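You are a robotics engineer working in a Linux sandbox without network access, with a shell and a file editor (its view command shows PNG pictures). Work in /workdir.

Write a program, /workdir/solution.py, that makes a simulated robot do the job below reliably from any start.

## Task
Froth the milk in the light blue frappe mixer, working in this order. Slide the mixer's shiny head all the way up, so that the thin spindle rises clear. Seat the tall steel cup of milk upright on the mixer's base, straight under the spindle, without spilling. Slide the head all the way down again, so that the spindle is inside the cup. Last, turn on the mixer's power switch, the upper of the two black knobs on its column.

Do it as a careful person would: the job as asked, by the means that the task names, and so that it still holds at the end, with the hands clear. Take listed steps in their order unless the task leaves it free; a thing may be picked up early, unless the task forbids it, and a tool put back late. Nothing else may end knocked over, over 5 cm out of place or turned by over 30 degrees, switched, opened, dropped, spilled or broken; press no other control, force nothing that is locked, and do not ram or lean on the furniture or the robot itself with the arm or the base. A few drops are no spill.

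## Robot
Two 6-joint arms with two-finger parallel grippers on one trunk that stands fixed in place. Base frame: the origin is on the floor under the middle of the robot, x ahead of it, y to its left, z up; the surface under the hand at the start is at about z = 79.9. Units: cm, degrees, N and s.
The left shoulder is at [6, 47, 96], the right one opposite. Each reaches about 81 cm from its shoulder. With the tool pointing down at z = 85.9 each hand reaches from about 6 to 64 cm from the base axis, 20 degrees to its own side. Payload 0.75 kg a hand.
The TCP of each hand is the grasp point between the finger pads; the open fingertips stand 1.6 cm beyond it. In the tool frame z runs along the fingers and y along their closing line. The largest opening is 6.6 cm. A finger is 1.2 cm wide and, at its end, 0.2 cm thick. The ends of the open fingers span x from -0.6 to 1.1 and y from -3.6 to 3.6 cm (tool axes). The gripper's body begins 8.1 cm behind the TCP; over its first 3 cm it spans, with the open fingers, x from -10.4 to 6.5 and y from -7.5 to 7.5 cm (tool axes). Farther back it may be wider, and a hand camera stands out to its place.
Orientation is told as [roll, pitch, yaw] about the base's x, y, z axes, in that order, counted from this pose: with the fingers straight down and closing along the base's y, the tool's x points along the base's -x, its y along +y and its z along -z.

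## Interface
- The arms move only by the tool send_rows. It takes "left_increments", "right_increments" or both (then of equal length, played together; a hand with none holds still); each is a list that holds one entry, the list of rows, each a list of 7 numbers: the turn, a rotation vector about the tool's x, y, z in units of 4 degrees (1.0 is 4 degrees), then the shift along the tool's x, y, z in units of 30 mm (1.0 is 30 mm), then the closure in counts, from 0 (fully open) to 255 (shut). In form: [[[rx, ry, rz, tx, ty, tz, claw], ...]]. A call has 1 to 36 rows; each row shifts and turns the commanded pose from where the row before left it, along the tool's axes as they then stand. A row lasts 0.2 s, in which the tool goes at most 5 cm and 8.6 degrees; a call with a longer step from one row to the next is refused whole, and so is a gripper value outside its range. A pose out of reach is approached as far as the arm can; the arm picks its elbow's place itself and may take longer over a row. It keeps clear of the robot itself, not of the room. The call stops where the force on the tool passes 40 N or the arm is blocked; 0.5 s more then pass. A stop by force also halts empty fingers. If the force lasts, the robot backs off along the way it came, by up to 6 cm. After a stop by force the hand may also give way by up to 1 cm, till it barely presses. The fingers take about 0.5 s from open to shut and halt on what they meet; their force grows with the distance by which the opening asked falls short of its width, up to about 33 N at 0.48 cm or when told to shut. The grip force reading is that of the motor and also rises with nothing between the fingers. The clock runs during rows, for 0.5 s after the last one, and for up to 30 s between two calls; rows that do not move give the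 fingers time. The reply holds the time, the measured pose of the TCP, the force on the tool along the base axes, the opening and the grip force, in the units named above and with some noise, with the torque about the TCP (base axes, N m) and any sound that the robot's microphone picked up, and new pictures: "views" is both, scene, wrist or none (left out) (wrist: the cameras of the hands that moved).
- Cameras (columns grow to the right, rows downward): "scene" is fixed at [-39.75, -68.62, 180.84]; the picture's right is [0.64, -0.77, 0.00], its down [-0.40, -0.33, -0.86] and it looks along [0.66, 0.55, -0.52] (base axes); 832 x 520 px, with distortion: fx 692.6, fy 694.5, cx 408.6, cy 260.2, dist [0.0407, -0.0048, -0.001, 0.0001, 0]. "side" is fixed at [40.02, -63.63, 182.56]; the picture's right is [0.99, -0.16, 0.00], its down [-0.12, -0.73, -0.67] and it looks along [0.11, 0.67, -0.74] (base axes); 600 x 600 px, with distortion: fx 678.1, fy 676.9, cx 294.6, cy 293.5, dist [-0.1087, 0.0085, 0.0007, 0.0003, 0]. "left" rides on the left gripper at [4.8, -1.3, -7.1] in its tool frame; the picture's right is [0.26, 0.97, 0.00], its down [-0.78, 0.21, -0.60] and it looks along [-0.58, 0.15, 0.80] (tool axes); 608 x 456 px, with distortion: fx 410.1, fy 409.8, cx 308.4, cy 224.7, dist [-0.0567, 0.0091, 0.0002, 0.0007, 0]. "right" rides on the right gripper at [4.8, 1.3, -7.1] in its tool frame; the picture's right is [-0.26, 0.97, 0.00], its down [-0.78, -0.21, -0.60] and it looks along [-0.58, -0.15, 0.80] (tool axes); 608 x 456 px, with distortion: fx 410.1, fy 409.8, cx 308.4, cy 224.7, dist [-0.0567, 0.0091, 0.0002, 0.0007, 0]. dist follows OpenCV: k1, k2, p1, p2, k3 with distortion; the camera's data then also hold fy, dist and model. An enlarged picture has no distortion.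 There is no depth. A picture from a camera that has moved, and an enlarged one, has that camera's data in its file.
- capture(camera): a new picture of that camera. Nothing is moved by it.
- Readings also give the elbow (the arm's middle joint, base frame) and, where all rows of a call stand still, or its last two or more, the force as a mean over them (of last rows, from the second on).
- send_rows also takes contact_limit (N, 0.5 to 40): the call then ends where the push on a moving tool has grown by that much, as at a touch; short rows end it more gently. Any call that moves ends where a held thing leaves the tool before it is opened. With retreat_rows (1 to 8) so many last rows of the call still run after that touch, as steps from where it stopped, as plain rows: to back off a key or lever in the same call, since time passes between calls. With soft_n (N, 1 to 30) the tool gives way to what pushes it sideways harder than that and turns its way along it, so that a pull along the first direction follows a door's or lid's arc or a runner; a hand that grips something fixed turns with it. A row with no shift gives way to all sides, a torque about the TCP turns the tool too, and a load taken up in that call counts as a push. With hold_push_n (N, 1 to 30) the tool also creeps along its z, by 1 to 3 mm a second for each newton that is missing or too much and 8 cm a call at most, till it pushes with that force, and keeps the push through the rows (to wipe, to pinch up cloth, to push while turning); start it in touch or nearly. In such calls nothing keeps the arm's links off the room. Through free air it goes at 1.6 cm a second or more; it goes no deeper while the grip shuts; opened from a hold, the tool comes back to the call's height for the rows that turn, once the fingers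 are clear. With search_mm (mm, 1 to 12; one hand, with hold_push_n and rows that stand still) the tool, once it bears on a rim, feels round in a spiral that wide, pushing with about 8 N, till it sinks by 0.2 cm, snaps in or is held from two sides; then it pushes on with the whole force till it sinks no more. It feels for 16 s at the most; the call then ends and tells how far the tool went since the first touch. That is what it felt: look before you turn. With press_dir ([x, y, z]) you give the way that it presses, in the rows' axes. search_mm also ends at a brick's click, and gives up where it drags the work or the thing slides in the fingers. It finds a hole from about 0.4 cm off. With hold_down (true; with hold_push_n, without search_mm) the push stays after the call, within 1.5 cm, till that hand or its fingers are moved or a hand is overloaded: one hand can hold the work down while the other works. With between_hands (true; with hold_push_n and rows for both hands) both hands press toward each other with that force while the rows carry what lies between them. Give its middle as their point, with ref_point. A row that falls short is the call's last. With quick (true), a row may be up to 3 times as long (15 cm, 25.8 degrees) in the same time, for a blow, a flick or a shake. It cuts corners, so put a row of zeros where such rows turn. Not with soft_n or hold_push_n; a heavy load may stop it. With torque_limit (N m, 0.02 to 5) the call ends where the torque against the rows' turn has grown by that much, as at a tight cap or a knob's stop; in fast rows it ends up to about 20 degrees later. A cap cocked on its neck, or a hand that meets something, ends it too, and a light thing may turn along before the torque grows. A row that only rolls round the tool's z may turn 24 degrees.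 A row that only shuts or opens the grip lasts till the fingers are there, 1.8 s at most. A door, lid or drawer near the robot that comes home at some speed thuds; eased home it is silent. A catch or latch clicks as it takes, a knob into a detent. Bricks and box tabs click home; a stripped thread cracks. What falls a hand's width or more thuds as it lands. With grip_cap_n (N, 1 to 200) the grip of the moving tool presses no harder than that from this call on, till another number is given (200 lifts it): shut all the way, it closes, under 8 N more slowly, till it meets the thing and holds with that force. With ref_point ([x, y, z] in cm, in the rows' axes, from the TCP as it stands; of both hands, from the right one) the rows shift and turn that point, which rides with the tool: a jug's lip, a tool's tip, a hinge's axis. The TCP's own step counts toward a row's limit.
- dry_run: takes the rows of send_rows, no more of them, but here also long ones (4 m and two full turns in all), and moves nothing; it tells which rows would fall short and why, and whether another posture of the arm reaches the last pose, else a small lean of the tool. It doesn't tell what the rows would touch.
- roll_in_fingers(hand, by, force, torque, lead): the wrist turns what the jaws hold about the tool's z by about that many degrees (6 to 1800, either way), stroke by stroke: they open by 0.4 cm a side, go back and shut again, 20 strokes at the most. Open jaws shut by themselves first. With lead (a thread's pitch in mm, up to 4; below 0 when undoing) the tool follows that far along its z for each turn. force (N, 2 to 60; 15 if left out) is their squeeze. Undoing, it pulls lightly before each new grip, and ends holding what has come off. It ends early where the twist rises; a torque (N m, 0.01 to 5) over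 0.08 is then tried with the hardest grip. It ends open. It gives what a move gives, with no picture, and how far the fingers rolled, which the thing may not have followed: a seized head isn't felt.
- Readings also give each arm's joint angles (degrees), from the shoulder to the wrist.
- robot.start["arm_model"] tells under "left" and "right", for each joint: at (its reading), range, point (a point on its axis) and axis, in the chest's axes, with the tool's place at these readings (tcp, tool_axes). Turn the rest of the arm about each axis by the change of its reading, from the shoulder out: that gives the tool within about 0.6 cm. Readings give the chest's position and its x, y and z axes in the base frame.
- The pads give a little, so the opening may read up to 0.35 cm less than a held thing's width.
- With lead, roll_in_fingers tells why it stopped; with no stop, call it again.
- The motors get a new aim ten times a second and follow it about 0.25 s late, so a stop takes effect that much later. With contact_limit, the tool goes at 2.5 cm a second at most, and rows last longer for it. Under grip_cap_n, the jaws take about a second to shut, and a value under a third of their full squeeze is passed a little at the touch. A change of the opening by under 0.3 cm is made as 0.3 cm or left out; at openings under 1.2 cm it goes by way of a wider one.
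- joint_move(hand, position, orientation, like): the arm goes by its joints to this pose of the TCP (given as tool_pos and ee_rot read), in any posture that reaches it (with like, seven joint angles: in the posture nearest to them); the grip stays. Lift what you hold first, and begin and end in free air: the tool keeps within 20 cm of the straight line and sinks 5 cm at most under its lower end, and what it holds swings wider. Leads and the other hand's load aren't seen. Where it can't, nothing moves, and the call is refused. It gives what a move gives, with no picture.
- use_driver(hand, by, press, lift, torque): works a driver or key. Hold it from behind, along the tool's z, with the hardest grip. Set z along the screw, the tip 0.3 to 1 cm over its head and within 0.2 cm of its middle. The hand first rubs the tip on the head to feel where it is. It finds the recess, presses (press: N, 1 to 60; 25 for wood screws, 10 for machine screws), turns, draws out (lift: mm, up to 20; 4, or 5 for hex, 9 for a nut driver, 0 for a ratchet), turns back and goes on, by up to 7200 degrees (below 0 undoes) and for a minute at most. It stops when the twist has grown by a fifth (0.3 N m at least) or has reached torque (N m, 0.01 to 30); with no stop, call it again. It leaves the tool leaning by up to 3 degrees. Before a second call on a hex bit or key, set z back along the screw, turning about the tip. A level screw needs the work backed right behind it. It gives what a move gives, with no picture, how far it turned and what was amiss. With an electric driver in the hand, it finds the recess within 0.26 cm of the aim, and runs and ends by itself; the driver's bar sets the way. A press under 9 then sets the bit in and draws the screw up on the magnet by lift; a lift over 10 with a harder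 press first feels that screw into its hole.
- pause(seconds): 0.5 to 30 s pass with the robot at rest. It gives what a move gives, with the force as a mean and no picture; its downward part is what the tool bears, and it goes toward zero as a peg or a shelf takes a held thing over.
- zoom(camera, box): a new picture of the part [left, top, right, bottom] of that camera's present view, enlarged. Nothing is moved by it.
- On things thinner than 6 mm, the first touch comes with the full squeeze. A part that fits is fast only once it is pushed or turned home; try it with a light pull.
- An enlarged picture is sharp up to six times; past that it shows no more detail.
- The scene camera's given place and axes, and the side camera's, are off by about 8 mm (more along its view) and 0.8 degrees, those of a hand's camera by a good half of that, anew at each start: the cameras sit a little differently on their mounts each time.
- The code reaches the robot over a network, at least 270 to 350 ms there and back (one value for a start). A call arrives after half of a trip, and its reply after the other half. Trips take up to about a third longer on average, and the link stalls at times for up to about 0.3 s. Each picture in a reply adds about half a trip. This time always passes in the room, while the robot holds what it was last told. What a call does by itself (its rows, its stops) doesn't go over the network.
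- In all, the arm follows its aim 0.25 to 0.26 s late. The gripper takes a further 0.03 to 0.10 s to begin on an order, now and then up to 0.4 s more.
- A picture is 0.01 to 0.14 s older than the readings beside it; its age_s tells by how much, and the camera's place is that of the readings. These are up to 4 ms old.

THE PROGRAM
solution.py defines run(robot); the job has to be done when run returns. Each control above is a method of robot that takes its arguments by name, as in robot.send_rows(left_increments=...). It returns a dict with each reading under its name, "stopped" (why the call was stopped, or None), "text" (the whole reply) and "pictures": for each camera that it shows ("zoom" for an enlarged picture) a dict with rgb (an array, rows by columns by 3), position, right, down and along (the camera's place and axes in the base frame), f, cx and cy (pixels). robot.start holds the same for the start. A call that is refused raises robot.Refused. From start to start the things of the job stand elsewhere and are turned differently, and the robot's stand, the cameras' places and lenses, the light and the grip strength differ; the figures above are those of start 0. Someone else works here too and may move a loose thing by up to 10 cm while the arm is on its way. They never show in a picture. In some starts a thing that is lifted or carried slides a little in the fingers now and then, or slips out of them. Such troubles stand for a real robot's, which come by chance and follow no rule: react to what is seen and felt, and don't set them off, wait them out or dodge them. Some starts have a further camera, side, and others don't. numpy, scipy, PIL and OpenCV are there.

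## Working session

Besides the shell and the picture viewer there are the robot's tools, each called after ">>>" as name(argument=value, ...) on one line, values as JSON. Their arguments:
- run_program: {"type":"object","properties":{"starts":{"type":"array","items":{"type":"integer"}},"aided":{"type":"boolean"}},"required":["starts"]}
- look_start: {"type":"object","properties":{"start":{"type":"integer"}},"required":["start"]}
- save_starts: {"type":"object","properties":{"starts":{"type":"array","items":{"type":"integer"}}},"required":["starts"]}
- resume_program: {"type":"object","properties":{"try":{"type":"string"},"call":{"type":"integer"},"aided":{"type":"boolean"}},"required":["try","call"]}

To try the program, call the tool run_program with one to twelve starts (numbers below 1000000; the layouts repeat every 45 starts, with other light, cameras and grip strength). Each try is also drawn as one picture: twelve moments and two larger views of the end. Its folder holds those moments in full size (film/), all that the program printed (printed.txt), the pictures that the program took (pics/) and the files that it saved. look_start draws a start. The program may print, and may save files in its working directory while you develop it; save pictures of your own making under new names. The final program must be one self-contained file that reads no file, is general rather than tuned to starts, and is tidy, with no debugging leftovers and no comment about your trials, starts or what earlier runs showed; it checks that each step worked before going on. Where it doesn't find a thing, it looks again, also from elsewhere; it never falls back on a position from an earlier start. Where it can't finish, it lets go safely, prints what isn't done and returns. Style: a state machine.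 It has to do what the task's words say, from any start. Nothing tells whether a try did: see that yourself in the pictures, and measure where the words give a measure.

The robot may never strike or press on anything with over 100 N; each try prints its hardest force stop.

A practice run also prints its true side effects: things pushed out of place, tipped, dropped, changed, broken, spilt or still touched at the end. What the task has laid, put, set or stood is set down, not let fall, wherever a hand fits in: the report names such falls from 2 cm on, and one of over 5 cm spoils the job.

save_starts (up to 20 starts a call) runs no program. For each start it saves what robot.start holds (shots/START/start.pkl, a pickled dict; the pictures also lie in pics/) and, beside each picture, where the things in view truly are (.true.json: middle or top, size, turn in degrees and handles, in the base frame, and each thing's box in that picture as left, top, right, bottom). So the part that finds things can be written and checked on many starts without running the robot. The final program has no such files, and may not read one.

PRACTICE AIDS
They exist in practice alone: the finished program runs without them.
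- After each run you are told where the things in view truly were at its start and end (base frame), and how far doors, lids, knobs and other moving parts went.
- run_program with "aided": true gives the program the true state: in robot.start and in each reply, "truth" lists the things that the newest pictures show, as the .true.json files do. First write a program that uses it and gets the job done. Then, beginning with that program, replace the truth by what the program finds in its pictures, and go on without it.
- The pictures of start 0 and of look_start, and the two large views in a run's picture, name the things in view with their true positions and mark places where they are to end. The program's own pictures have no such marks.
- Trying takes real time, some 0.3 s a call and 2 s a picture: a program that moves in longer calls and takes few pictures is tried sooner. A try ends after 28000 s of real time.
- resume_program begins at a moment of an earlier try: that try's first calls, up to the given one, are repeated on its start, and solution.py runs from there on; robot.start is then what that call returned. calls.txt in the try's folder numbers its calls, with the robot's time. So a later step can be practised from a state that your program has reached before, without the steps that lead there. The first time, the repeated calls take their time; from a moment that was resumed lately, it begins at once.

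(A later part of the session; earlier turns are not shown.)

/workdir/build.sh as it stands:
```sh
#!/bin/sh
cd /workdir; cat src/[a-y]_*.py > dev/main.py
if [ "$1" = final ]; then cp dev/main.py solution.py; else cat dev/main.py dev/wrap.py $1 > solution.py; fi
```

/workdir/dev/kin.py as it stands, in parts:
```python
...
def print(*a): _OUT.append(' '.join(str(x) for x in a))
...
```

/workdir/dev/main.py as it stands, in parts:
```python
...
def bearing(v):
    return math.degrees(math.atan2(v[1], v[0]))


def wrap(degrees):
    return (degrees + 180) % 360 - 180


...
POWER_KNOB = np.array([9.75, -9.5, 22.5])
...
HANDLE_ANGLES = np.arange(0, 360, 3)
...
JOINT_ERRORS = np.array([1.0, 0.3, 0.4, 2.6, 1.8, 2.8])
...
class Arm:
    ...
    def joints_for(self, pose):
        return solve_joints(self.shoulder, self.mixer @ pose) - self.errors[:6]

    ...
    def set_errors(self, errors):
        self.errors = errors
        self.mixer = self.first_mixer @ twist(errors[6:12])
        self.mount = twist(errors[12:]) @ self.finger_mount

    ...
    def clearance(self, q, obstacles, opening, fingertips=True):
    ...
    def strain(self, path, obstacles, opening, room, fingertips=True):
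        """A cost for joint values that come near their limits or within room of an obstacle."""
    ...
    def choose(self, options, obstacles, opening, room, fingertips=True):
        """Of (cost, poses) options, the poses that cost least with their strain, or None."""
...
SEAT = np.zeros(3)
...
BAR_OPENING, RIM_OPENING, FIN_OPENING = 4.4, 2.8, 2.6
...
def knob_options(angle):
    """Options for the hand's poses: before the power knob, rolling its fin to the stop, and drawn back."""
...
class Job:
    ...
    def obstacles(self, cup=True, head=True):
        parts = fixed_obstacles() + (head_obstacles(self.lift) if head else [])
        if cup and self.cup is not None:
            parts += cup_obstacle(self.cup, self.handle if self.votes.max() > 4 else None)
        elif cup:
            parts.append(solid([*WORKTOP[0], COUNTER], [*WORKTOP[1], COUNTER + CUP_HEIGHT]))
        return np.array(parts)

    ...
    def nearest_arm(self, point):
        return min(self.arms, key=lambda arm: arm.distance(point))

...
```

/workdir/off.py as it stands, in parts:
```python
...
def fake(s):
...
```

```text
truly, at the start (base frame, cm): mixer head middle [70.3, -19.0, 107.8], slid to 12.0 (shut 0.0, open 12.0); tall mixer cup middle [47.3, 3.5, 86.7], turned 27.0 degrees; mixer cup stand top [69.3, -19.1, 83.9], turned -83.0 degrees; power switch of the frappe mixer middle [79.2, -27.5, 106.4], turned to 0.0 degrees (shut 0.0, open 90.0); juicer cover middle [51.3, 34.9, 118.4], turned to 0.0 degrees (shut 0.0, open 95.0); white-lidded ginseng canister middle [29.4, 62.8, 89.1], turned -83.0 degrees; left squeezing drum middle [60.4, 43.3, 119.9], turned to -0.0 degrees (shut 0.0, open 360.0); juicer start key middle [51.6, 32.2, 132.9], slid to -0.0 (shut 0.0, open 0.4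); still water key middle [62.7, -53.1, 115.4], slid to -0.0 (shut 0.0, open 0.4); mixer rinse key middle [47.4, 76.5, 104.1], slid to -0.0 (shut 0.0, open 0.4); right squeezing drum middle [62.0, 29.4, 119.9], turned to -0.0 degrees (shut 0.0, open 360.0); peel drawer middle [56.4, 45.9, 89.4], slid to 0.0 (shut 0.0, open 11.0); power switch of the orange juicer middle [52.2, 21.2, 132.9], turned to 90.0 degrees (shut 0.0, open 90.0); powder door middle [47.6, 85.0, 124.0], turned to 0.0 degrees (shut 0.0, open 95.0); ginseng key middle [46.4, 84.9, 104.1], slid to -0.0 (shut 0.0, open 0.4)
truly, at the end (base frame, cm): mixer head middle [70.3, -19.0, 107.8], slid to 12.0 (shut 0.0, open 12.0); tall mixer cup middle [67.6, -18.6, 89.7], turned -11.0 degrees; mixer cup stand top [69.3, -19.1, 83.9], turned -83.0 degrees; power switch of the frappe mixer middle [79.2, -27.5, 106.4], turned to 90.0 degrees (shut 0.0, open 90.0); juicer cover middle [51.3, 34.9, 118.4], turned to 0.0 degrees (shut 0.0, open 95.0); white-lidded ginseng canister middle [29.4, 62.8, 89.1], turned -83.0 degrees; left squeezing drum middle [60.4, 43.3, 119.9], turned to -0.0 degrees (shut 0.0, open 360.0); juicer start key middle [51.6, 32.2, 132.9], slid to -0.0 (shut 0.0, open 0.4); still water key middle [62.7, -53.1, 115.4], slid to -0.0 (shut 0.0, open 0.4); mixer rinse key middle [47.4, 76.5, 104.1], slid to -0.0 (shut 0.0, open 0.4); right squeezing drum middle [62.0, 29.4, 119.9], turned to -0.0 degrees (shut 0.0, open 360.0); peel drawer middle [56.4, 45.9, 89.4], slid to 0.0 (shut 0.0, open 11.0); power switch of the orange juicer middle [52.2, 21.2, 132.9], turned to 90.0 degrees (shut 0.0, open 90.0); powder door middle [47.6, 85.0, 124.0], turned to 0.0 degrees (shut 0.0, open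 95.0); ginseng key middle [46.4, 84.9, 104.1], slid to -0.0 (shut 0.0, open 0.4)
truly, parts that move: mixer head slides from 0 (shut) to 120 (open) mm: 120 at the start, -0 to 120 on the way, 120 at the end; power switch of the frappe mixer turns from 0 (shut) to 90 (open) degrees: 0 at the start, 0 to 90 on the way, 90 at the end; juicer cover turns from 0 (shut) to 95 (open) degrees: 0 at the start, 0 to 0 on the way, 0 at the end; left squeezing drum turns from 0 (shut) to 360 (open) degrees: -0 at the start, -0 to -0 on the way, -0 at the end; juicer start key slides from 0 (shut) to 4 (open) mm: -0 at the start, -0 to -0 on the way, -0 at the end; still water key slides from 0 (shut) to 4 (open) mm: -0 at the start, -0 to -0 on the way, -0 at the end; mixer rinse key slides from 0 (shut) to 4 (open) mm: -0 at the start, -0 to -0 on the way, -0 at the end; right squeezing drum turns from 0 (shut) to 360 (open) degrees: -0 at the start, -0 to -0 on the way, -0 at the end
Done: the cup is seated, the head is down and the power is on.

start 1004: the program ran to its end; ended at 294 s after 128 calls; force stops 0; side effects: none; picture: runs/033_start1004/film.png
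truly, at the start (base frame, cm): mixer head middle [64.9, -4.3, 106.9], slid to 12.0 (shut 0.0, open 12.0); tall mixer cup middle [57.8, 27.2, 85.7], turned -126.0 degrees; mixer cup stand top [63.9, -4.2, 83.0], turned -94.0 degrees; power switch of the frappe mixer middle [72.0, -14.3, 105.5], turned to 0.0 degrees (shut 0.0, open 90.0); sparkling water key middle [50.1, -46.2, 114.5], slid to -0.0 (shut 0.0, open 0.4); still water key middle [50.9, -36.3, 114.5], slid to -0.0 (shut 0.0, open 0.4); juicer cover middle [56.7, 52.3, 117.5], turned to 0.0 degrees (shut 0.0, open 95.0); power switch of the orange juicer middle [54.9, 38.6, 132.0], turned to 90.0 degrees (shut 0.0, open 90.0); juicer start key middle [56.5, 49.6, 132.0], slid to -0.0 (shut 0.0, open 0.4); power switch of the cream whipper middle [49.1, -76.8, 100.0], turned to 90.0 degrees (shut 0.0, open 90.0)
truly, at the end (base frame, cm): mixer head middle [64.9, -4.3, 106.9], slid to 12.0 (shut 0.0, open 12.0); tall mixer cup middle [65.5, -4.1, 88.7], turned -175.0 degrees; mixer cup stand top [63.9, -4.2, 83.0], turned -94.0 degrees; power switch of the frappe mixer middle [72.0, -14.3, 105.5], turned to 90.0 degrees (shut 0.0, open 90.0); sparkling water key middle [50.1, -46.2, 114.5], slid to -0.0 (shut 0.0, open 0.4); still water key middle [50.9, -36.3, 114.5], slid to -0.0 (shut 0.0, open 0.4); juicer cover middle [56.7, 52.3, 117.5], turned to 0.0 degrees (shut 0.0, open 95.0); power switch of the orange juicer middle [54.9, 38.6, 132.0], turned to 90.0 degrees (shut 0.0, open 90.0); juicer start key middle [56.5, 49.6, 132.0], slid to -0.0 (shut 0.0, open 0.4); power switch of the cream whipper middle [49.1, -76.8, 100.0], turned to 90.0 degrees (shut 0.0, open 90.0)
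truly, parts that move: mixer head slides from 0 (shut) to 120 (open) mm: 120 at the start, -0 to 120 on the way, 120 at the end; power switch of the frappe mixer turns from 0 (shut) to 90 (open) degrees: 0 at the start, 0 to 90 on the way, 90 at the end; sparkling water key slides from 0 (shut) to 4 (open) mm: -0 at the start, -0 to -0 on the way, -0 at the end; still water key slides from 0 (shut) to 4 (open) mm: -0 at the start, -0 to -0 on the way, -0 at the end; juicer cover turns from 0 (shut) to 95 (open) degrees: 0 at the start, 0 to 0 on the way, 0 at the end; power switch of the orange juicer turns from 0 (shut) to 90 (open) degrees: 90 at the start, 90 to 90 on the way, 90 at the end; juicer start key slides from 0 (shut) to 4 (open) mm: -0 at the start, -0 to -0 on the way, -0 at the end; power switch of the cream whipper turns from 0 (shut) to 90 (open) degrees: 90 at the start, 90 to 90 on the way, 90 at the end
Done: the cup is seated, the head is down and the power is on.

start 1005: the program ran to its end; ended at 274 s after 124 calls; force stops 0; side effects: none; picture: runs/033_start1005/film.png
truly, at the start (base frame, cm): mixer head middle [62.3, -1.0, 106.3], slid to 12.0 (shut 0.0, open 12.0); tall mixer cup middle [58.8, 16.6, 85.2], turned -62.0 degrees; mixer cup stand top [61.3, -1.0, 82.5], turned -90.0 degrees; power switch of the frappe mixer middle [70.2, -10.5, 104.9], turned to 0.0 degrees (shut 0.0, open 90.0); sparkling water key middle [50.8, -44.0, 114.0], slid to -0.0 (shut 0.0, open 0.4); juicer cover middle [49.8, 54.8, 116.9], turned to 0.0 degrees (shut 0.0, open 95.0); still water key middle [50.8, -34.0, 114.0], slid to -0.0 (shut 0.0, open 0.4); power switch of the orange juicer middle [49.0, 41.0, 131.4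], turned to 90.0 degrees (shut 0.0, open 90.0); juicer start key middle [49.8, 52.0, 131.4], slid to -0.0 (shut 0.0, open 0.4); right squeezing drum middle [59.8, 48.0, 118.4], turned to -0.0 degrees (shut 0.0, open 360.0); left squeezing drum middle [59.8, 62.0, 118.4], turned to -0.0 degrees (shut 0.0, open 360.0); power switch of the cream whipper middle [52.2, -74.5, 99.4], turned to 90.0 degrees (shut 0.0, open 90.0); peel drawer middle [56.2, 65.0, 87.9], slid to 0.0 (shut 0.0, open 11.0)
truly, at the end (base frame, cm): mixer head middle [62.3, -1.0, 106.3], slid to 12.0 (shut 0.0, open 12.0); tall mixer cup middle [61.1, 0.6, 88.2], turned -79.0 degrees; mixer cup stand top [61.3, -1.0, 82.5], turned -90.0 degrees; power switch of the frappe mixer middle [70.2, -10.5, 104.9], turned to 90.0 degrees (shut 0.0, open 90.0); sparkling water key middle [50.8, -44.0, 114.0], slid to -0.0 (shut 0.0, open 0.4); juicer cover middle [49.8, 54.8, 116.9], turned to 0.0 degrees (shut 0.0, open 95.0); still water key middle [50.8, -34.0, 114.0], slid to -0.0 (shut 0.0, open 0.4); power switch of the orange juicer middle [49.0, 41.0, 131.4], turned to 90.0 degrees (shut 0.0, open 90.0); juicer start key middle [49.8, 52.0, 131.4], slid to -0.0 (shut 0.0, open 0.4); right squeezing drum middle [59.8, 48.0, 118.4], turned to -0.0 degrees (shut 0.0, open 360.0); left squeezing drum middle [59.8, 62.0, 118.4], turned to -0.0 degrees (shut 0.0, open 360.0); power switch of the cream whipper middle [52.2, -74.5, 99.4], turned to 90.0 degrees (shut 0.0, open 90.0); peel drawer middle [56.2, 65.0, 87.9], slid to 0.0 (shut 0.0, open 11.0)
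truly, parts that move: mixer head slides from 0 (shut) to 120 (open) mm: 120 at the start, -0 to 120 on the way, 120 at the end; power switch of the frappe mixer turns from 0 (shut) to 90 (open) degrees: 0 at the start, 0 to 90 on the way, 90 at the end; sparkling water key slides from 0 (shut) to 4 (open) mm: -0 at the start, -0 to -0 on the way, -0 at the end; juicer cover turns from 0 (shut) to 95 (open) degrees: 0 at the start, 0 to 0 on the way, 0 at the end; still water key slides from 0 (shut) to 4 (open) mm: -0 at the start, -0 to -0 on the way, -0 at the end; power switch of the orange juicer turns from 0 (shut) to 90 (open) degrees: 90 at the start, 90 to 90 on the way, 90 at the end; juicer start key slides from 0 (shut) to 4 (open) mm: -0 at the start, -0 to -0 on the way, -0 at the end; right squeezing drum turns from 0 (shut) to 360 (open) degrees: -0 at the start, -0 to -0 on the way, -0 at the end
Done: the cup is seated, the head is down and the power is on.

start 1006: the program ran to its end; ended at 340 s after 161 calls; force stops 0; side effects: none; picture: runs/033_start1006/film.png
truly, at the start (base frame, cm): mixer head middle [64.8, -4.0, 106.3], slid to 12.0 (shut 0.0, open 12.0); tall mixer cup middle [57.5, 12.9, 85.2], turned -77.0 degrees; mixer cup stand top [63.8, -3.9, 82.4], turned -94.0 degrees; power switch of the frappe mixer middle [71.9, -14.0, 104.9], turned to 0.0 degrees (shut 0.0, open 90.0); sparkling water key middle [50.2, -46.1, 113.9], slid to -0.0 (shut 0.0, open 0.4); still water key middle [50.9, -36.1, 113.9], slid to -0.0 (shut 0.0, open 0.4); juicer cover middle [56.3, 52.5, 116.9], turned to 0.0 degrees (shut 0.0, open 95.0); power switch of the orange juicer middle [54.6, 38.8, 131.4], turned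 to 90.0 degrees (shut 0.0, open 90.0); juicer start key middle [56.1, 49.8, 131.4], slid to -0.0 (shut 0.0, open 0.4); right squeezing drum middle [65.8, 45.0, 118.4], turned to -0.0 degrees (shut 0.0, open 360.0); soda gas valve middle [64.2, -58.1, 113.4], turned to 0.0 degrees (shut 0.0, open 180.0); power switch of the cream whipper middle [49.4, -76.6, 99.4], turned to 90.0 degrees (shut 0.0, open 90.0); left squeezing drum middle [66.8, 59.0, 118.4], turned to -0.0 degrees (shut 0.0, open 360.0)
truly, at the end (base frame, cm): mixer head middle [64.8, -4.0, 106.3], slid to 12.0 (shut 0.0, open 12.0); tall mixer cup middle [65.3, -3.8, 88.2], turned -175.0 degrees; mixer cup stand top [63.8, -3.9, 82.4], turned -94.0 degrees; power switch of the frappe mixer middle [71.9, -14.0, 104.9], turned to 90.0 degrees (shut 0.0, open 90.0); sparkling water key middle [50.2, -46.1, 113.9], slid to -0.0 (shut 0.0, open 0.4); still water key middle [50.9, -36.1, 113.9], slid to -0.0 (shut 0.0, open 0.4); juicer cover middle [56.3, 52.5, 116.9], turned to 0.0 degrees (shut 0.0, open 95.0); power switch of the orange juicer middle [54.6, 38.8, 131.4], turned to 90.0 degrees (shut 0.0, open 90.0); juicer start key middle [56.1, 49.8, 131.4], slid to -0.0 (shut 0.0, open 0.4); soda gas valve middle [64.2, -58.1, 113.4], turned to 0.0 degrees (shut 0.0, open 180.0); right squeezing drum middle [65.8, 45.0, 118.4], turned to -0.0 degrees (shut 0.0, open 360.0); power switch of the cream whipper middle [49.4, -76.6, 99.4], turned to 90.0 degrees (shut 0.0, open 90.0); left squeezing drum middle [66.8, 59.0, 118.4], turned to -0.0 degrees (shut 0.0, open 360.0)
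truly, parts that move: mixer head slides from 0 (shut) to 120 (open) mm: 120 at the start, -0 to 120 on the way, 120 at the end; power switch of the frappe mixer turns from 0 (shut) to 90 (open) degrees: 0 at the start, 0 to 90 on the way, 90 at the end; sparkling water key slides from 0 (shut) to 4 (open) mm: -0 at the start, -0 to -0 on the way, -0 at the end; still water key slides from 0 (shut) to 4 (open) mm: -0 at the start, -0 to -0 on the way, -0 at the end; juicer cover turns from 0 (shut) to 95 (open) degrees: 0 at the start, 0 to 0 on the way, 0 at the end; power switch of the orange juicer turns from 0 (shut) to 90 (open) degrees: 90 at the start, 90 to 90 on the way, 90 at the end; juicer start key slides from 0 (shut) to 4 (open) mm: -0 at the start, -0 to -0 on the way, -0 at the end; right squeezing drum turns from 0 (shut) to 360 (open) degrees: -0 at the start, -0 to -0 on the way, -0 at the end
Done: the cup is seated, the head is down and the power is on.

start 1007: the program ran to its end; ended at 288 s after 121 calls; force stops 0; side effects: none; picture: runs/033_start1007/film.png
truly, at the start (base frame, cm): mixer head middle [64.9, -5.5, 106.5], slid to 12.0 (shut 0.0, open 12.0); tall mixer cup middle [43.8, 9.6, 85.4], turned -127.0 degrees; mixer cup stand top [63.9, -5.5, 82.7], turned -90.0 degrees; power switch of the frappe mixer middle [72.8, -15.0, 105.2], turned to 0.0 degrees (shut 0.0, open 90.0); juicer cover middle [52.3, 50.2, 117.1], turned to 0.0 degrees (shut 0.0, open 95.0); sparkling water key middle [53.5, -48.5, 114.2], slid to -0.0 (shut 0.0, open 0.4); still water key middle [53.5, -38.5, 114.2], slid to -0.0 (shut 0.0, open 0.4); power switch of the orange juicer middle [51.6, 36.5, 131.7], turned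 to 90.0 degrees (shut 0.0, open 90.0); peel drawer middle [58.7, 60.5, 88.1], slid to 0.0 (shut 0.0, open 11.0); power switch of the cream whipper middle [54.9, -79.0, 99.7], turned to 90.0 degrees (shut 0.0, open 90.0); white-lidded ginseng canister middle [33.8, 80.5, 87.9], turned -90.0 degrees
truly, at the end (base frame, cm): mixer head middle [64.9, -5.5, 106.7], slid to 11.8 (shut 0.0, open 12.0); tall mixer cup middle [65.4, -4.7, 88.4], turned -159.0 degrees; mixer cup stand top [63.9, -5.5, 82.7], turned -90.0 degrees; power switch of the frappe mixer middle [72.8, -15.0, 105.2], turned to 89.6 degrees (shut 0.0, open 90.0); juicer cover middle [52.3, 50.2, 117.1], turned to 0.0 degrees (shut 0.0, open 95.0); sparkling water key middle [53.5, -48.5, 114.2], slid to -0.0 (shut 0.0, open 0.4); still water key middle [53.5, -38.5, 114.2], slid to -0.0 (shut 0.0, open 0.4); power switch of the orange juicer middle [51.6, 36.5, 131.7], turned to 90.0 degrees (shut 0.0, open 90.0); peel drawer middle [58.7, 60.5, 88.1], slid to 0.0 (shut 0.0, open 11.0); power switch of the cream whipper middle [54.9, -79.0, 99.7], turned to 90.0 degrees (shut 0.0, open 90.0); white-lidded ginseng canister middle [33.8, 80.5, 87.9], turned -90.0 degrees
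truly, parts that move: mixer head slides from 0 (shut) to 120 (open) mm: 120 at the start, -0 to 120 on the way, 118 at the end; power switch of the frappe mixer turns from 0 (shut) to 90 (open) degrees: 0 at the start, 0 to 90 on the way, 89.6 at the end; juicer cover turns from 0 (shut) to 95 (open) degrees: 0 at the start, 0 to 0 on the way, 0 at the end; sparkling water key slides from 0 (shut) to 4 (open) mm: -0 at the start, -0 to -0 on the way, -0 at the end; still water key slides from 0 (shut) to 4 (open) mm: -0 at the start, -0 to -0 on the way, -0 at the end; power switch of the orange juicer turns from 0 (shut) to 90 (open) degrees: 90 at the start, 90 to 90 on the way, 90 at the end; peel drawer slides from 0 (shut) to 110 (open) mm: 0 at the start, 0 to 0 on the way, 0 at the end; power switch of the cream whipper turns from 0 (shut) to 90 (open) degrees: 90 at the start, 90 to 90 on the way, 90 at the end
Done: the cup is seated, the head is down and the power is on.

start 1008: the program ran to its end; ended at 197 s after 95 calls; force stops 0; side effects: none; picture: runs/033_start1008/film.png
truly, at the start (base frame, cm): mixer head middle [64.3, 20.3, 107.6], slid to 12.0 (shut 0.0, open 12.0); tall mixer cup middle [65.5, 37.1, 86.5], turned 135.0 degrees; mixer cup stand top [63.4, 20.2, 83.8], turned -83.0 degrees; power switch of the frappe mixer middle [73.3, 11.8, 106.2], turned to 0.0 degrees (shut 0.0, open 90.0); juicer cover middle [45.3, 74.2, 118.2], turned to 0.0 degrees (shut 0.0, open 95.0); sparkling water key middle [58.1, -23.7, 115.2], slid to -0.0 (shut 0.0, open 0.4); power switch of the cream whipper middle [63.1, -53.8, 100.8], turned to 90.0 degrees (shut 0.0, open 90.0); cream key middle [65.3, -66.7, 109.2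], slid to -0.0 (shut 0.0, open 0.4); still water key middle [56.9, -13.8, 115.2], slid to -0.0 (shut 0.0, open 0.4); cream well lid middle [72.2, -59.3, 122.3], turned to -0.0 degrees (shut 0.0, open 88.0)
truly, at the end (base frame, cm): mixer head middle [64.3, 20.3, 107.6], slid to 12.0 (shut 0.0, open 12.0); tall mixer cup middle [65.0, 19.4, 89.5], turned 148.0 degrees; mixer cup stand top [63.4, 20.2, 83.8], turned -83.0 degrees; power switch of the frappe mixer middle [73.3, 11.8, 106.2], turned to 0.0 degrees (shut 0.0, open 90.0); juicer cover middle [45.3, 74.2, 118.2], turned to 0.0 degrees (shut 0.0, open 95.0); sparkling water key middle [58.1, -23.7, 115.2], slid to -0.0 (shut 0.0, open 0.4); power switch of the cream whipper middle [63.1, -53.8, 100.8], turned to 90.0 degrees (shut 0.0, open 90.0); cream key middle [65.3, -66.7, 109.2], slid to -0.0 (shut 0.0, open 0.4); still water key middle [56.9, -13.8, 115.2], slid to -0.0 (shut 0.0, open 0.4); cream well lid middle [72.2, -59.3, 122.3], turned to -0.0 degrees (shut 0.0, open 88.0)
truly, parts that move: mixer head slides from 0 (shut) to 120 (open) mm: 120 at the start, -0 to 120 on the way, 120 at the end; power switch of the frappe mixer turns from 0 (shut) to 90 (open) degrees: 0 at the start, 0 to 0 on the way, 0 at the end; juicer cover turns from 0 (shut) to 95 (open) degrees: 0 at the start, 0 to 0 on the way, 0 at the end; sparkling water key slides from 0 (shut) to 4 (open) mm: -0 at the start, -0 to -0 on the way, -0 at the end; power switch of the cream whipper turns from 0 (shut) to 90 (open) degrees: 90 at the start, 90 to 90 on the way, 90 at the end; cream key slides from 0 (shut) to 4 (open) mm: -0 at the start, -0 to -0 on the way, -0 at the end; still water key slides from 0 (shut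) to 4 (open) mm: -0 at the start, -0 to -0 on the way, -0 at the end; cream well lid turns from 0 (shut) to 88 (open) degrees: -0 at the start, -0 to -0 on the way, -0 at the end
Could not turn on the power: the power knob is out of reach. Not done: turn on the power, let the milk froth.

start 1009: the program ran to its end; ended at 313 s after 145 calls; force stops 0; side effects: none; picture: runs/033_start1009/film.png
truly, at the start (base frame, cm): mixer head middle [66.2, -9.4, 107.4], slid to 12.0 (shut 0.0, open 12.0); tall mixer cup middle [63.4, 15.0, 86.2], turned -110.0 degrees; mixer cup stand top [65.3, -9.3, 83.5], turned -93.0 degrees; power switch of the frappe mixer middle [73.7, -19.2, 106.0], turned to 0.0 degrees (shut 0.0, open 90.0); sparkling water key middle [52.8, -51.8, 115.0], slid to -0.0 (shut 0.0, open 0.4); still water key middle [53.2, -41.8, 115.0], slid to -0.0 (shut 0.0, open 0.4); juicer cover middle [56.4, 46.9, 117.9], turned to 0.0 degrees (shut 0.0, open 95.0); juicer start key middle [56.3, 44.1, 132.5], slid to -0.0 (shut 0.0, open 0.4); power switch of the orange juicer middle [55.0, 33.2, 132.5], turned to 90.0 degrees (shut 0.0, open 90.0); right squeezing drum middle [66.1, 39.7, 119.5], turned to -0.0 degrees (shut 0.0, open 360.0); left squeezing drum middle [66.7, 53.7, 119.5], turned to -0.0 degrees (shut 0.0, open 360.0); soda gas valve middle [67.1, -63.5, 114.5], turned to 0.0 degrees (shut 0.0, open 180.0); white-lidded ginseng canister middle [39.3, 78.0, 88.7], turned -93.0 degrees; peel drawer middle [63.3, 56.8, 89.0], slid to 0.0 (shut 0.0, open 11.0); power switch of the cream whipper middle [52.7, -82.3, 100.5], turned to 90.0 degrees (shut 0.0, open 90.0)
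truly, at the end (base frame, cm): mixer head middle [66.2, -9.4, 107.4], slid to 12.0 (shut 0.0, open 12.0); tall mixer cup middle [66.9, -9.8, 89.2], turned 168.0 degrees; mixer cup stand top [65.3, -9.3, 83.5], turned -93.0 degrees; power switch of the frappe mixer middle [73.7, -19.2, 106.0], turned to 90.0 degrees (shut 0.0, open 90.0); sparkling water key middle [52.8, -51.8, 115.0], slid to -0.0 (shut 0.0, open 0.4); still water key middle [53.2, -41.8, 115.0], slid to -0.0 (shut 0.0, open 0.4); juicer cover middle [56.4, 46.9, 117.9], turned to 0.0 degrees (shut 0.0, open 95.0); juicer start key middle [56.3, 44.1, 132.5], slid to -0.0 (shut 0.0, open 0.4); power switch of the orange juicer middle [55.0, 33.2, 132.5], turned to 90.0 degrees (shut 0.0, open 90.0); right squeezing drum middle [66.1, 39.7, 119.5], turned to -0.0 degrees (shut 0.0, open 360.0); left squeezing drum middle [66.7, 53.7, 119.5], turned to -0.0 degrees (shut 0.0, open 360.0); soda gas valve middle [67.1, -63.5, 114.5], turned to 0.0 degrees (shut 0.0, open 180.0); white-lidded ginseng canister middle [39.3, 78.0, 88.7], turned -93.0 degrees; peel drawer middle [63.3, 56.8, 89.0], slid to 0.0 (shut 0.0, open 11.0)
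truly, parts that move: mixer head slides from 0 (shut) to 120 (open) mm: 120 at the start, -0 to 120 on the way, 120 at the end; power switch of the frappe mixer turns from 0 (shut) to 90 (open) degrees: 0 at the start, 0 to 90 on the way, 90 at the end; sparkling water key slides from 0 (shut) to 4 (open) mm: -0 at the start, -0 to -0 on the way, -0 at the end; still water key slides from 0 (shut) to 4 (open) mm: -0 at the start, -0 to -0 on the way, -0 at the end; juicer cover turns from 0 (shut) to 95 (open) degrees: 0 at the start, 0 to 0 on the way, 0 at the end; juicer start key slides from 0 (shut) to 4 (open) mm: -0 at the start, -0 to -0 on the way, -0 at the end; power switch of the orange juicer turns from 0 (shut) to 90 (open) degrees: 90 at the start, 90 to 90 on the way, 90 at the end; right squeezing drum turns from 0 (shut) to 360 (open) degrees: -0 at the start, -0 to -0 on the way, -0 at the end
Done: the cup is seated, the head is down and the power is on.

start 1010: the program ran to its end; ended at 328 s after 136 calls; force stops 5, the hardest at 49 N; side effects: none; picture: runs/033_start1010/film.png
truly, at the start (base frame, cm): mixer head middle [72.2, -14.3, 106.2], slid to 12.0 (shut 0.0, open 12.0); tall mixer cup middle [53.0, -6.1, 85.1], turned -95.0 degrees; mixer cup stand top [71.3, -14.4, 82.4], turned -85.0 degrees; power switch of the frappe mixer middle [80.9, -23.1, 104.8], turned to 0.0 degrees (shut 0.0, open 90.0); juicer cover middle [55.1, 40.2, 116.8], turned to 0.0 degrees (shut 0.0, open 95.0); juicer start key middle [55.3, 37.5, 131.4], slid to -0.0 (shut 0.0, open 0.4); still water key middle [63.6, -48.1, 113.8], slid to -0.0 (shut 0.0, open 0.4); left squeezing drum middle [64.4, 48.3, 118.4], turned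 to -0.0 degrees (shut 0.0, open 360.0); white-lidded ginseng canister middle [34.1, 68.8, 87.5], turned -85.0 degrees; power switch of the orange juicer middle [55.5, 26.5, 131.4], turned to 90.0 degrees (shut 0.0, open 90.0); sparkling water key middle [64.4, -58.1, 113.8], slid to -0.0 (shut 0.0, open 0.4); right squeezing drum middle [65.6, 34.3, 118.4], turned to -0.0 degrees (shut 0.0, open 360.0); peel drawer middle [60.6, 51.0, 87.8], slid to 0.0 (shut 0.0, open 11.0); mixer rinse key middle [52.6, 81.9, 102.6], slid to -0.0 (shut 0.0, open 0.4)
truly, at the end (base frame, cm): mixer head middle [72.2, -14.3, 106.2], slid to 12.0 (shut 0.0, open 12.0); tall mixer cup middle [72.1, -12.9, 88.1], turned -117.0 degrees; mixer cup stand top [71.3, -14.4, 82.4], turned -85.0 degrees; power switch of the frappe mixer middle [80.9, -23.1, 104.8], turned to 90.0 degrees (shut 0.0, open 90.0); juicer cover middle [55.1, 40.2, 116.8], turned to 0.0 degrees (shut 0.0, open 95.0); juicer start key middle [55.3, 37.5, 131.4], slid to -0.0 (shut 0.0, open 0.4); still water key middle [63.6, -48.1, 113.8], slid to -0.0 (shut 0.0, open 0.4); left squeezing drum middle [64.4, 48.3, 118.4], turned to -0.0 degrees (shut 0.0, open 360.0); white-lidded ginseng canister middle [34.1, 68.8, 87.5], turned -85.0 degrees; sparkling water key middle [64.4, -58.1, 113.8], slid to -0.0 (shut 0.0, open 0.4); power switch of the orange juicer middle [55.5, 26.5, 131.4], turned to 90.0 degrees (shut 0.0, open 90.0); right squeezing drum middle [65.6, 34.3, 118.4], turned to -0.0 degrees (shut 0.0, open 360.0); peel drawer middle [60.6, 51.0, 87.8], slid to 0.0 (shut 0.0, open 11.0); mixer rinse key middle [52.6, 81.9, 102.6], slid to -0.0 (shut 0.0, open 0.4)
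truly, parts that move: mixer head slides from 0 (shut) to 120 (open) mm: 120 at the start, -0 to 120 on the way, 120 at the end; power switch of the frappe mixer turns from 0 (shut) to 90 (open) degrees: 0 at the start, 0 to 90 on the way, 90 at the end; juicer cover turns from 0 (shut) to 95 (open) degrees: 0 at the start, 0 to 0 on the way, 0 at the end; juicer start key slides from 0 (shut) to 4 (open) mm: -0 at the start, -0 to -0 on the way, -0 at the end; still water key slides from 0 (shut) to 4 (open) mm: -0 at the start, -0 to -0 on the way, -0 at the end; left squeezing drum turns from 0 (shut) to 360 (open) degrees: -0 at the start, -0 to -0 on the way, -0 at the end; power switch of the orange juicer turns from 0 (shut) to 90 (open) degrees: 90 at the start, 90 to 90 on the way, 90 at the end; sparkling water key slides from 0 (shut) to 4 (open) mm: -0 at the start, -0 to -0 on the way, -0 at the end
Done: the cup is seated, the head is down and the power is on.

start 1011: the program ran to its end; ended at 315 s after 140 calls; force stops 0; side effects: none; picture: runs/033_start1011/film.png
truly, at the start (base frame, cm): mixer head middle [63.7, -1.8, 106.0], slid to 12.0 (shut 0.0, open 12.0); tall mixer cup middle [61.4, 12.4, 84.8], turned 15.0 degrees; mixer cup stand top [62.7, -1.8, 82.1], turned -91.0 degrees; power switch of the frappe mixer middle [71.4, -11.5, 104.6], turned to 0.0 degrees (shut 0.0, open 90.0); sparkling water key middle [51.3, -44.6, 113.6], slid to -0.0 (shut 0.0, open 0.4); juicer cover middle [52.4, 54.2, 116.6], turned to 0.0 degrees (shut 0.0, open 95.0); still water key middle [51.5, -34.6, 113.6], slid to -0.0 (shut 0.0, open 0.4); power switch of the orange juicer middle [51.3, 40.5, 131.1], turned to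 90.0 degrees (shut 0.0, open 90.0); juicer start key middle [52.3, 51.4, 131.1], slid to -0.0 (shut 0.0, open 0.4); right squeezing drum middle [62.2, 47.2, 118.1], turned to -0.0 degrees (shut 0.0, open 360.0); left squeezing drum middle [62.5, 61.2, 118.1], turned to -0.0 degrees (shut 0.0, open 360.0); power switch of the cream whipper middle [52.0, -75.1, 99.1], turned to 90.0 degrees (shut 0.0, open 90.0); peel drawer middle [59.0, 64.3, 87.6], slid to 0.0 (shut 0.0, open 11.0)
truly, at the end (base frame, cm): mixer head middle [63.7, -1.8, 106.0], slid to 12.0 (shut 0.0, open 12.0); tall mixer cup middle [62.2, -0.2, 87.8], turned -74.0 degrees; mixer cup stand top [62.7, -1.8, 82.1], turned -91.0 degrees; power switch of the frappe mixer middle [71.4, -11.5, 104.6], turned to 90.0 degrees (shut 0.0, open 90.0); sparkling water key middle [51.3, -44.6, 113.6], slid to -0.0 (shut 0.0, open 0.4); juicer cover middle [52.4, 54.2, 116.6], turned to 0.0 degrees (shut 0.0, open 95.0); still water key middle [51.5, -34.6, 113.6], slid to -0.0 (shut 0.0, open 0.4); power switch of the orange juicer middle [51.3, 40.5, 131.1], turned to 90.0 degrees (shut 0.0, open 90.0); juicer start key middle [52.3, 51.4, 131.1], slid to -0.0 (shut 0.0, open 0.4); right squeezing drum middle [62.2, 47.2, 118.1], turned to -0.0 degrees (shut 0.0, open 360.0); left squeezing drum middle [62.5, 61.2, 118.1], turned to -0.0 degrees (shut 0.0, open 360.0); power switch of the cream whipper middle [52.0, -75.1, 99.1], turned to 90.0 degrees (shut 0.0, open 90.0); peel drawer middle [59.0, 64.3, 87.6], slid to 0.0 (shut 0.0, open 11.0)
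truly, parts that move: mixer head slides from 0 (shut) to 120 (open) mm: 120 at the start, -0 to 120 on the way, 120 at the end; power switch of the frappe mixer turns from 0 (shut) to 90 (open) degrees: 0 at the start, 0 to 90 on the way, 90 at the end; sparkling water key slides from 0 (shut) to 4 (open) mm: -0 at the start, -0 to -0 on the way, -0 at the end; juicer cover turns from 0 (shut) to 95 (open) degrees: 0 at the start, 0 to 0 on the way, 0 at the end; still water key slides from 0 (shut) to 4 (open) mm: -0 at the start, -0 to -0 on the way, -0 at the end; power switch of the orange juicer turns from 0 (shut) to 90 (open) degrees: 90 at the start, 90 to 90 on the way, 90 at the end; juicer start key slides from 0 (shut) to 4 (open) mm: -0 at the start, -0 to -0 on the way, -0 at the end; right squeezing drum turns from 0 (shut) to 360 (open) degrees: -0 at the start, -0 to -0 on the way, -0 at the end
Done: the cup is seated, the head is down and the power is on.
```

```bash
cd /workdir && cat off.py | head -40; cat > kn3.py <<'E'
import os; os.environ['OMP_NUM_THREADS']=os.environ['OPENBLAS_NUM_THREADS']='1'
from off import *
import multiprocessing as mp
def one(s):
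    j=fake(s); j.cup=SEAT; rng=np.random.default_rng(s); a=j.nearest_arm(POWER_KNOB); out=[]; bad=0
    for k in range(12):
        e=np.zeros(18); e[:6]=rng.normal(size=6)*JOINT_ERRORS; e[6:12]=rng.normal(size=6)*[.7,.7,.7,.3,.3,.7]; a.set_errors(e)
        j.votes=8*np.exp(-(wrap(HANDLE_ANGLES-rng.uniform(0,360))/8)**2)
        for ang in (0,30,70):
            p=a.choose(knob_options(ang),j.obstacles(),FIN_OPENING,1.5,fingertips=False)
            if not p: bad+=1+99*(ang==0)
            elif ang==0:
                Q=np.array([a.joints_for(x) for x in p])
                out.append((bearing(p[1][:,2]),np.degrees(np.arcsin(-p[1][2,2])),Q[:,2].min(),min(a.clearance(q,j.obstacles(),FIN_OPENING,False) for q in Q)))
    out=np.array(out)
    return '%d %s bad %d yaw %s pitch %s q2 %.0f gap %.2f'%(s,a.side[0],bad,np.unique(out[:,0].round()),np.unique(out[:,1].round()),out[:,2].min(),out[:,3].min())
if __name__=='__main__':
    for r in mp.Pool().map(one,[int(x) for x in sys.argv[1:]] or range(45),1): print(r)
E
python3 kn3.py | sort -t' ' -k4,4nr | awk '$4>0 || $NF<0.5 || $(NF-2)<45'
```

```text
import sys,pickle,json,glob; sys.path.insert(0,'dev')
from main import *
np.set_printoptions(suppress=True,linewidth=200,precision=2)
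def fake(s):
    T={}
    for f in glob.glob(f'shots/{s}/**/*.true.json',recursive=True):
        d=json.load(open(f)); d=d if isinstance(d,list) else d['things']
        for t in d: T[t['name']]=t
    d=np.array(T['power switch of the frappe mixer']['pivot'])-T['mixer head']['handles'][0]
    M=frame(turn(EZ,bearing(d)-bearing([18.7,-9.5])),T['mixer cup stand']['top'])
    class R: start=pickle.load(open(f'shots/{s}/start.pkl','rb')); Refused=KeyboardInterrupt; pause=lambda **k:0
    j=Job(R)
    for a in j.arms:
        sign=1 if a.side=='right' else -1
        a.finger_mount=frame(turn(EZ, 90 + sign * 14.85) @ turn(EX, -36.65), (4.8, sign * 1.3, -7.1)); a.expect_mixer(M)
    c=T['tall mixer cup']; j.cup=at(inv(M),np.array(c['centre'])+1.65*heading(c.get('yaw',0))-5.75*EZ); j.cup[2]=-3
    j.votes[round((c.get('yaw',0)+180-bearing(M[:,0]))%360/3)%120]=9
    j.arm=j.nearest_arm(POWER_KNOB)
    return j
if __name__=='__main__':
  for s in range(45):
    j=fake(s); g=j.plan_bar_grasp(); a=j.arm
    q=np.array([a.joints_for(g(l)) for l in (0,1,11,12)])
    print(s,a.side[0],np.round(g.args),int(a.facing(BAR)),q[0].round(),q[3].round(),(q[1]-q[0])[:3],(q[3]-q[2])[:3])
1 r bad 0 yaw [24.] pitch [-10.  -5.   0.] q2 45 gap 0.11
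14 r bad 0 yaw [20. 28.] pitch [-5. 25.] q2 41 gap 0.60
15 r bad 0 yaw [20.] pitch [25.] q2 37 gap 0.79
17 r bad 0 yaw [20.] pitch [25.] q2 41 gap 0.79
18 l bad 0 yaw [16.] pitch [-5.] q2 35 gap 0.56
20 r bad 0 yaw [28.] pitch [-10.  -5.] q2 42 gap 1.07
21 r bad 0 yaw [20. 28.] pitch [ 0. 25.] q2 35 gap 0.59
22 r bad 0 yaw [24.] pitch [-10.] q2 51 gap 0.25
24 r bad 0 yaw [20.] pitch [25.] q2 42 gap 0.79
27 r bad 0 yaw [20. 24. 28.] pitch [-10.  -5.   0.  25.] q2 43 gap 0.13
31 r bad 0 yaw [16. 20. 28.] pitch [-10.  -5.   0.] q2 30 gap 0.33
33 l bad 0 yaw [16.] pitch [-5.] q2 44 gap 0.56
36 r bad 0 yaw [24. 28.] pitch [-10.  -5.   0.] q2 50 gap 0.13
4 r bad 0 yaw [20. 24.] pitch [ 0. 25.] q2 43 gap 0.13
41 r bad 0 yaw [28.] pitch [-10.] q2 31 gap 1.16
44 r bad 0 yaw [20. 28.] pitch [ 0. 20. 25.] q2 42 gap 0.61
5 r bad 0 yaw [20.] pitch [25.] q2 41 gap 0.79
6 r bad 0 yaw [20.] pitch [20. 25.] q2 39 gap 0.61
8 r bad 0 yaw [24. 28.] pitch [-10.  -5.   0.  20.] q2 47 gap 0.25
9 r bad 0 yaw [28.] pitch [-10.  -5.] q2 43 gap 1.07
```

View /workdir/runs/033_start1008/film.png

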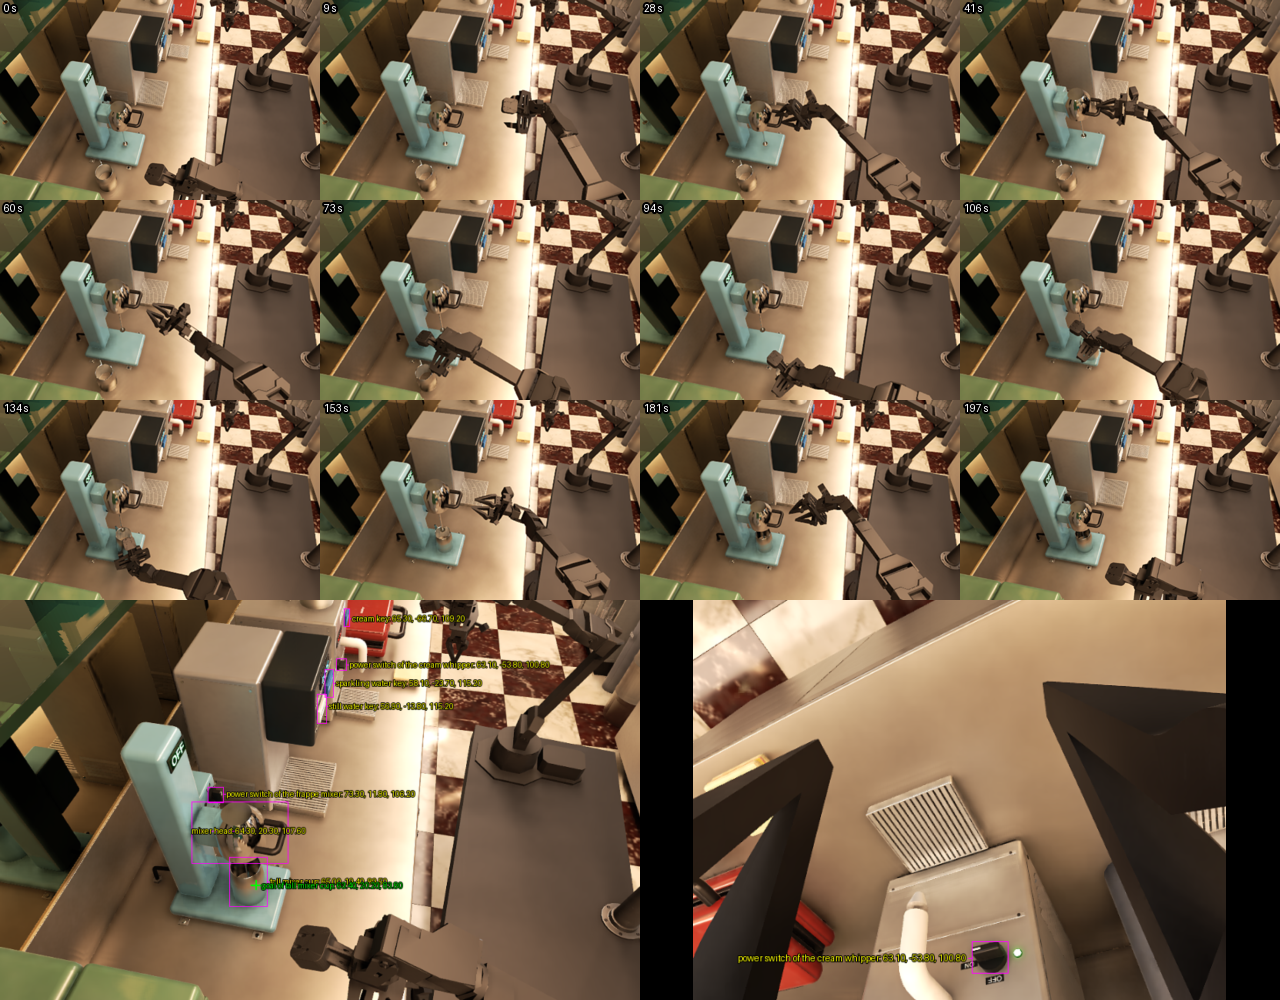

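```bash
cd /workdir && tail -12 runs/033_start1008/calls.txt | cut -c1-120; ls runs/033_start1008/pics | tail -4; cat > kn4.py <<'E'
from off import *
for s in (18,33):
    j=fake(s); j.cup=SEAT; a=j.nearest_arm(POWER_KNOB)
    for votes in (9,0):
        j.votes[:]=0; j.votes[107]=votes
        print(s,votes,[(ang,sum(np.isfinite(a.strain([a.joints_for(x) for x in p],j.obstacles(),FIN_OPENING,1.5,False)) for c,p in knob_options(ang)).item()) for ang in (-40,-20,-10,-4,0,10,50,80)])
E
python3 kn4.py; ./build.sh
```

```text
84 170.6 s send_rows
85 173.0 s send_rows
86 175.1 s send_rows
87 176.7 s send_rows
88 178.3 s send_rows
89 180.8 s send_rows
90 184.5 s send_rows
91 186.2 s send_rows
92 186.6 s capture
93 190.0 s send_rows
94 190.4 s capture
95 197.1 s send_rows
116_left.json
116_left.png
118_left.json
118_left.png
18 9 [(-40, 10), (-20, 10), (-10, 10), (-4, 10), (0, 10), (10, 10), (50, 10), (80, 10)]
18 0 [(-40, 10), (-20, 10), (-10, 10), (-4, 10), (0, 10), (10, 10), (50, 10), (80, 10)]
33 9 [(-40, 12), (-20, 12), (-10, 12), (-4, 12), (0, 12), (10, 12), (50, 12), (80, 12)]
33 0 [(-40, 12), (-20, 12), (-10, 12), (-4, 12), (0, 12), (10, 12), (50, 12), (80, 12)]
```

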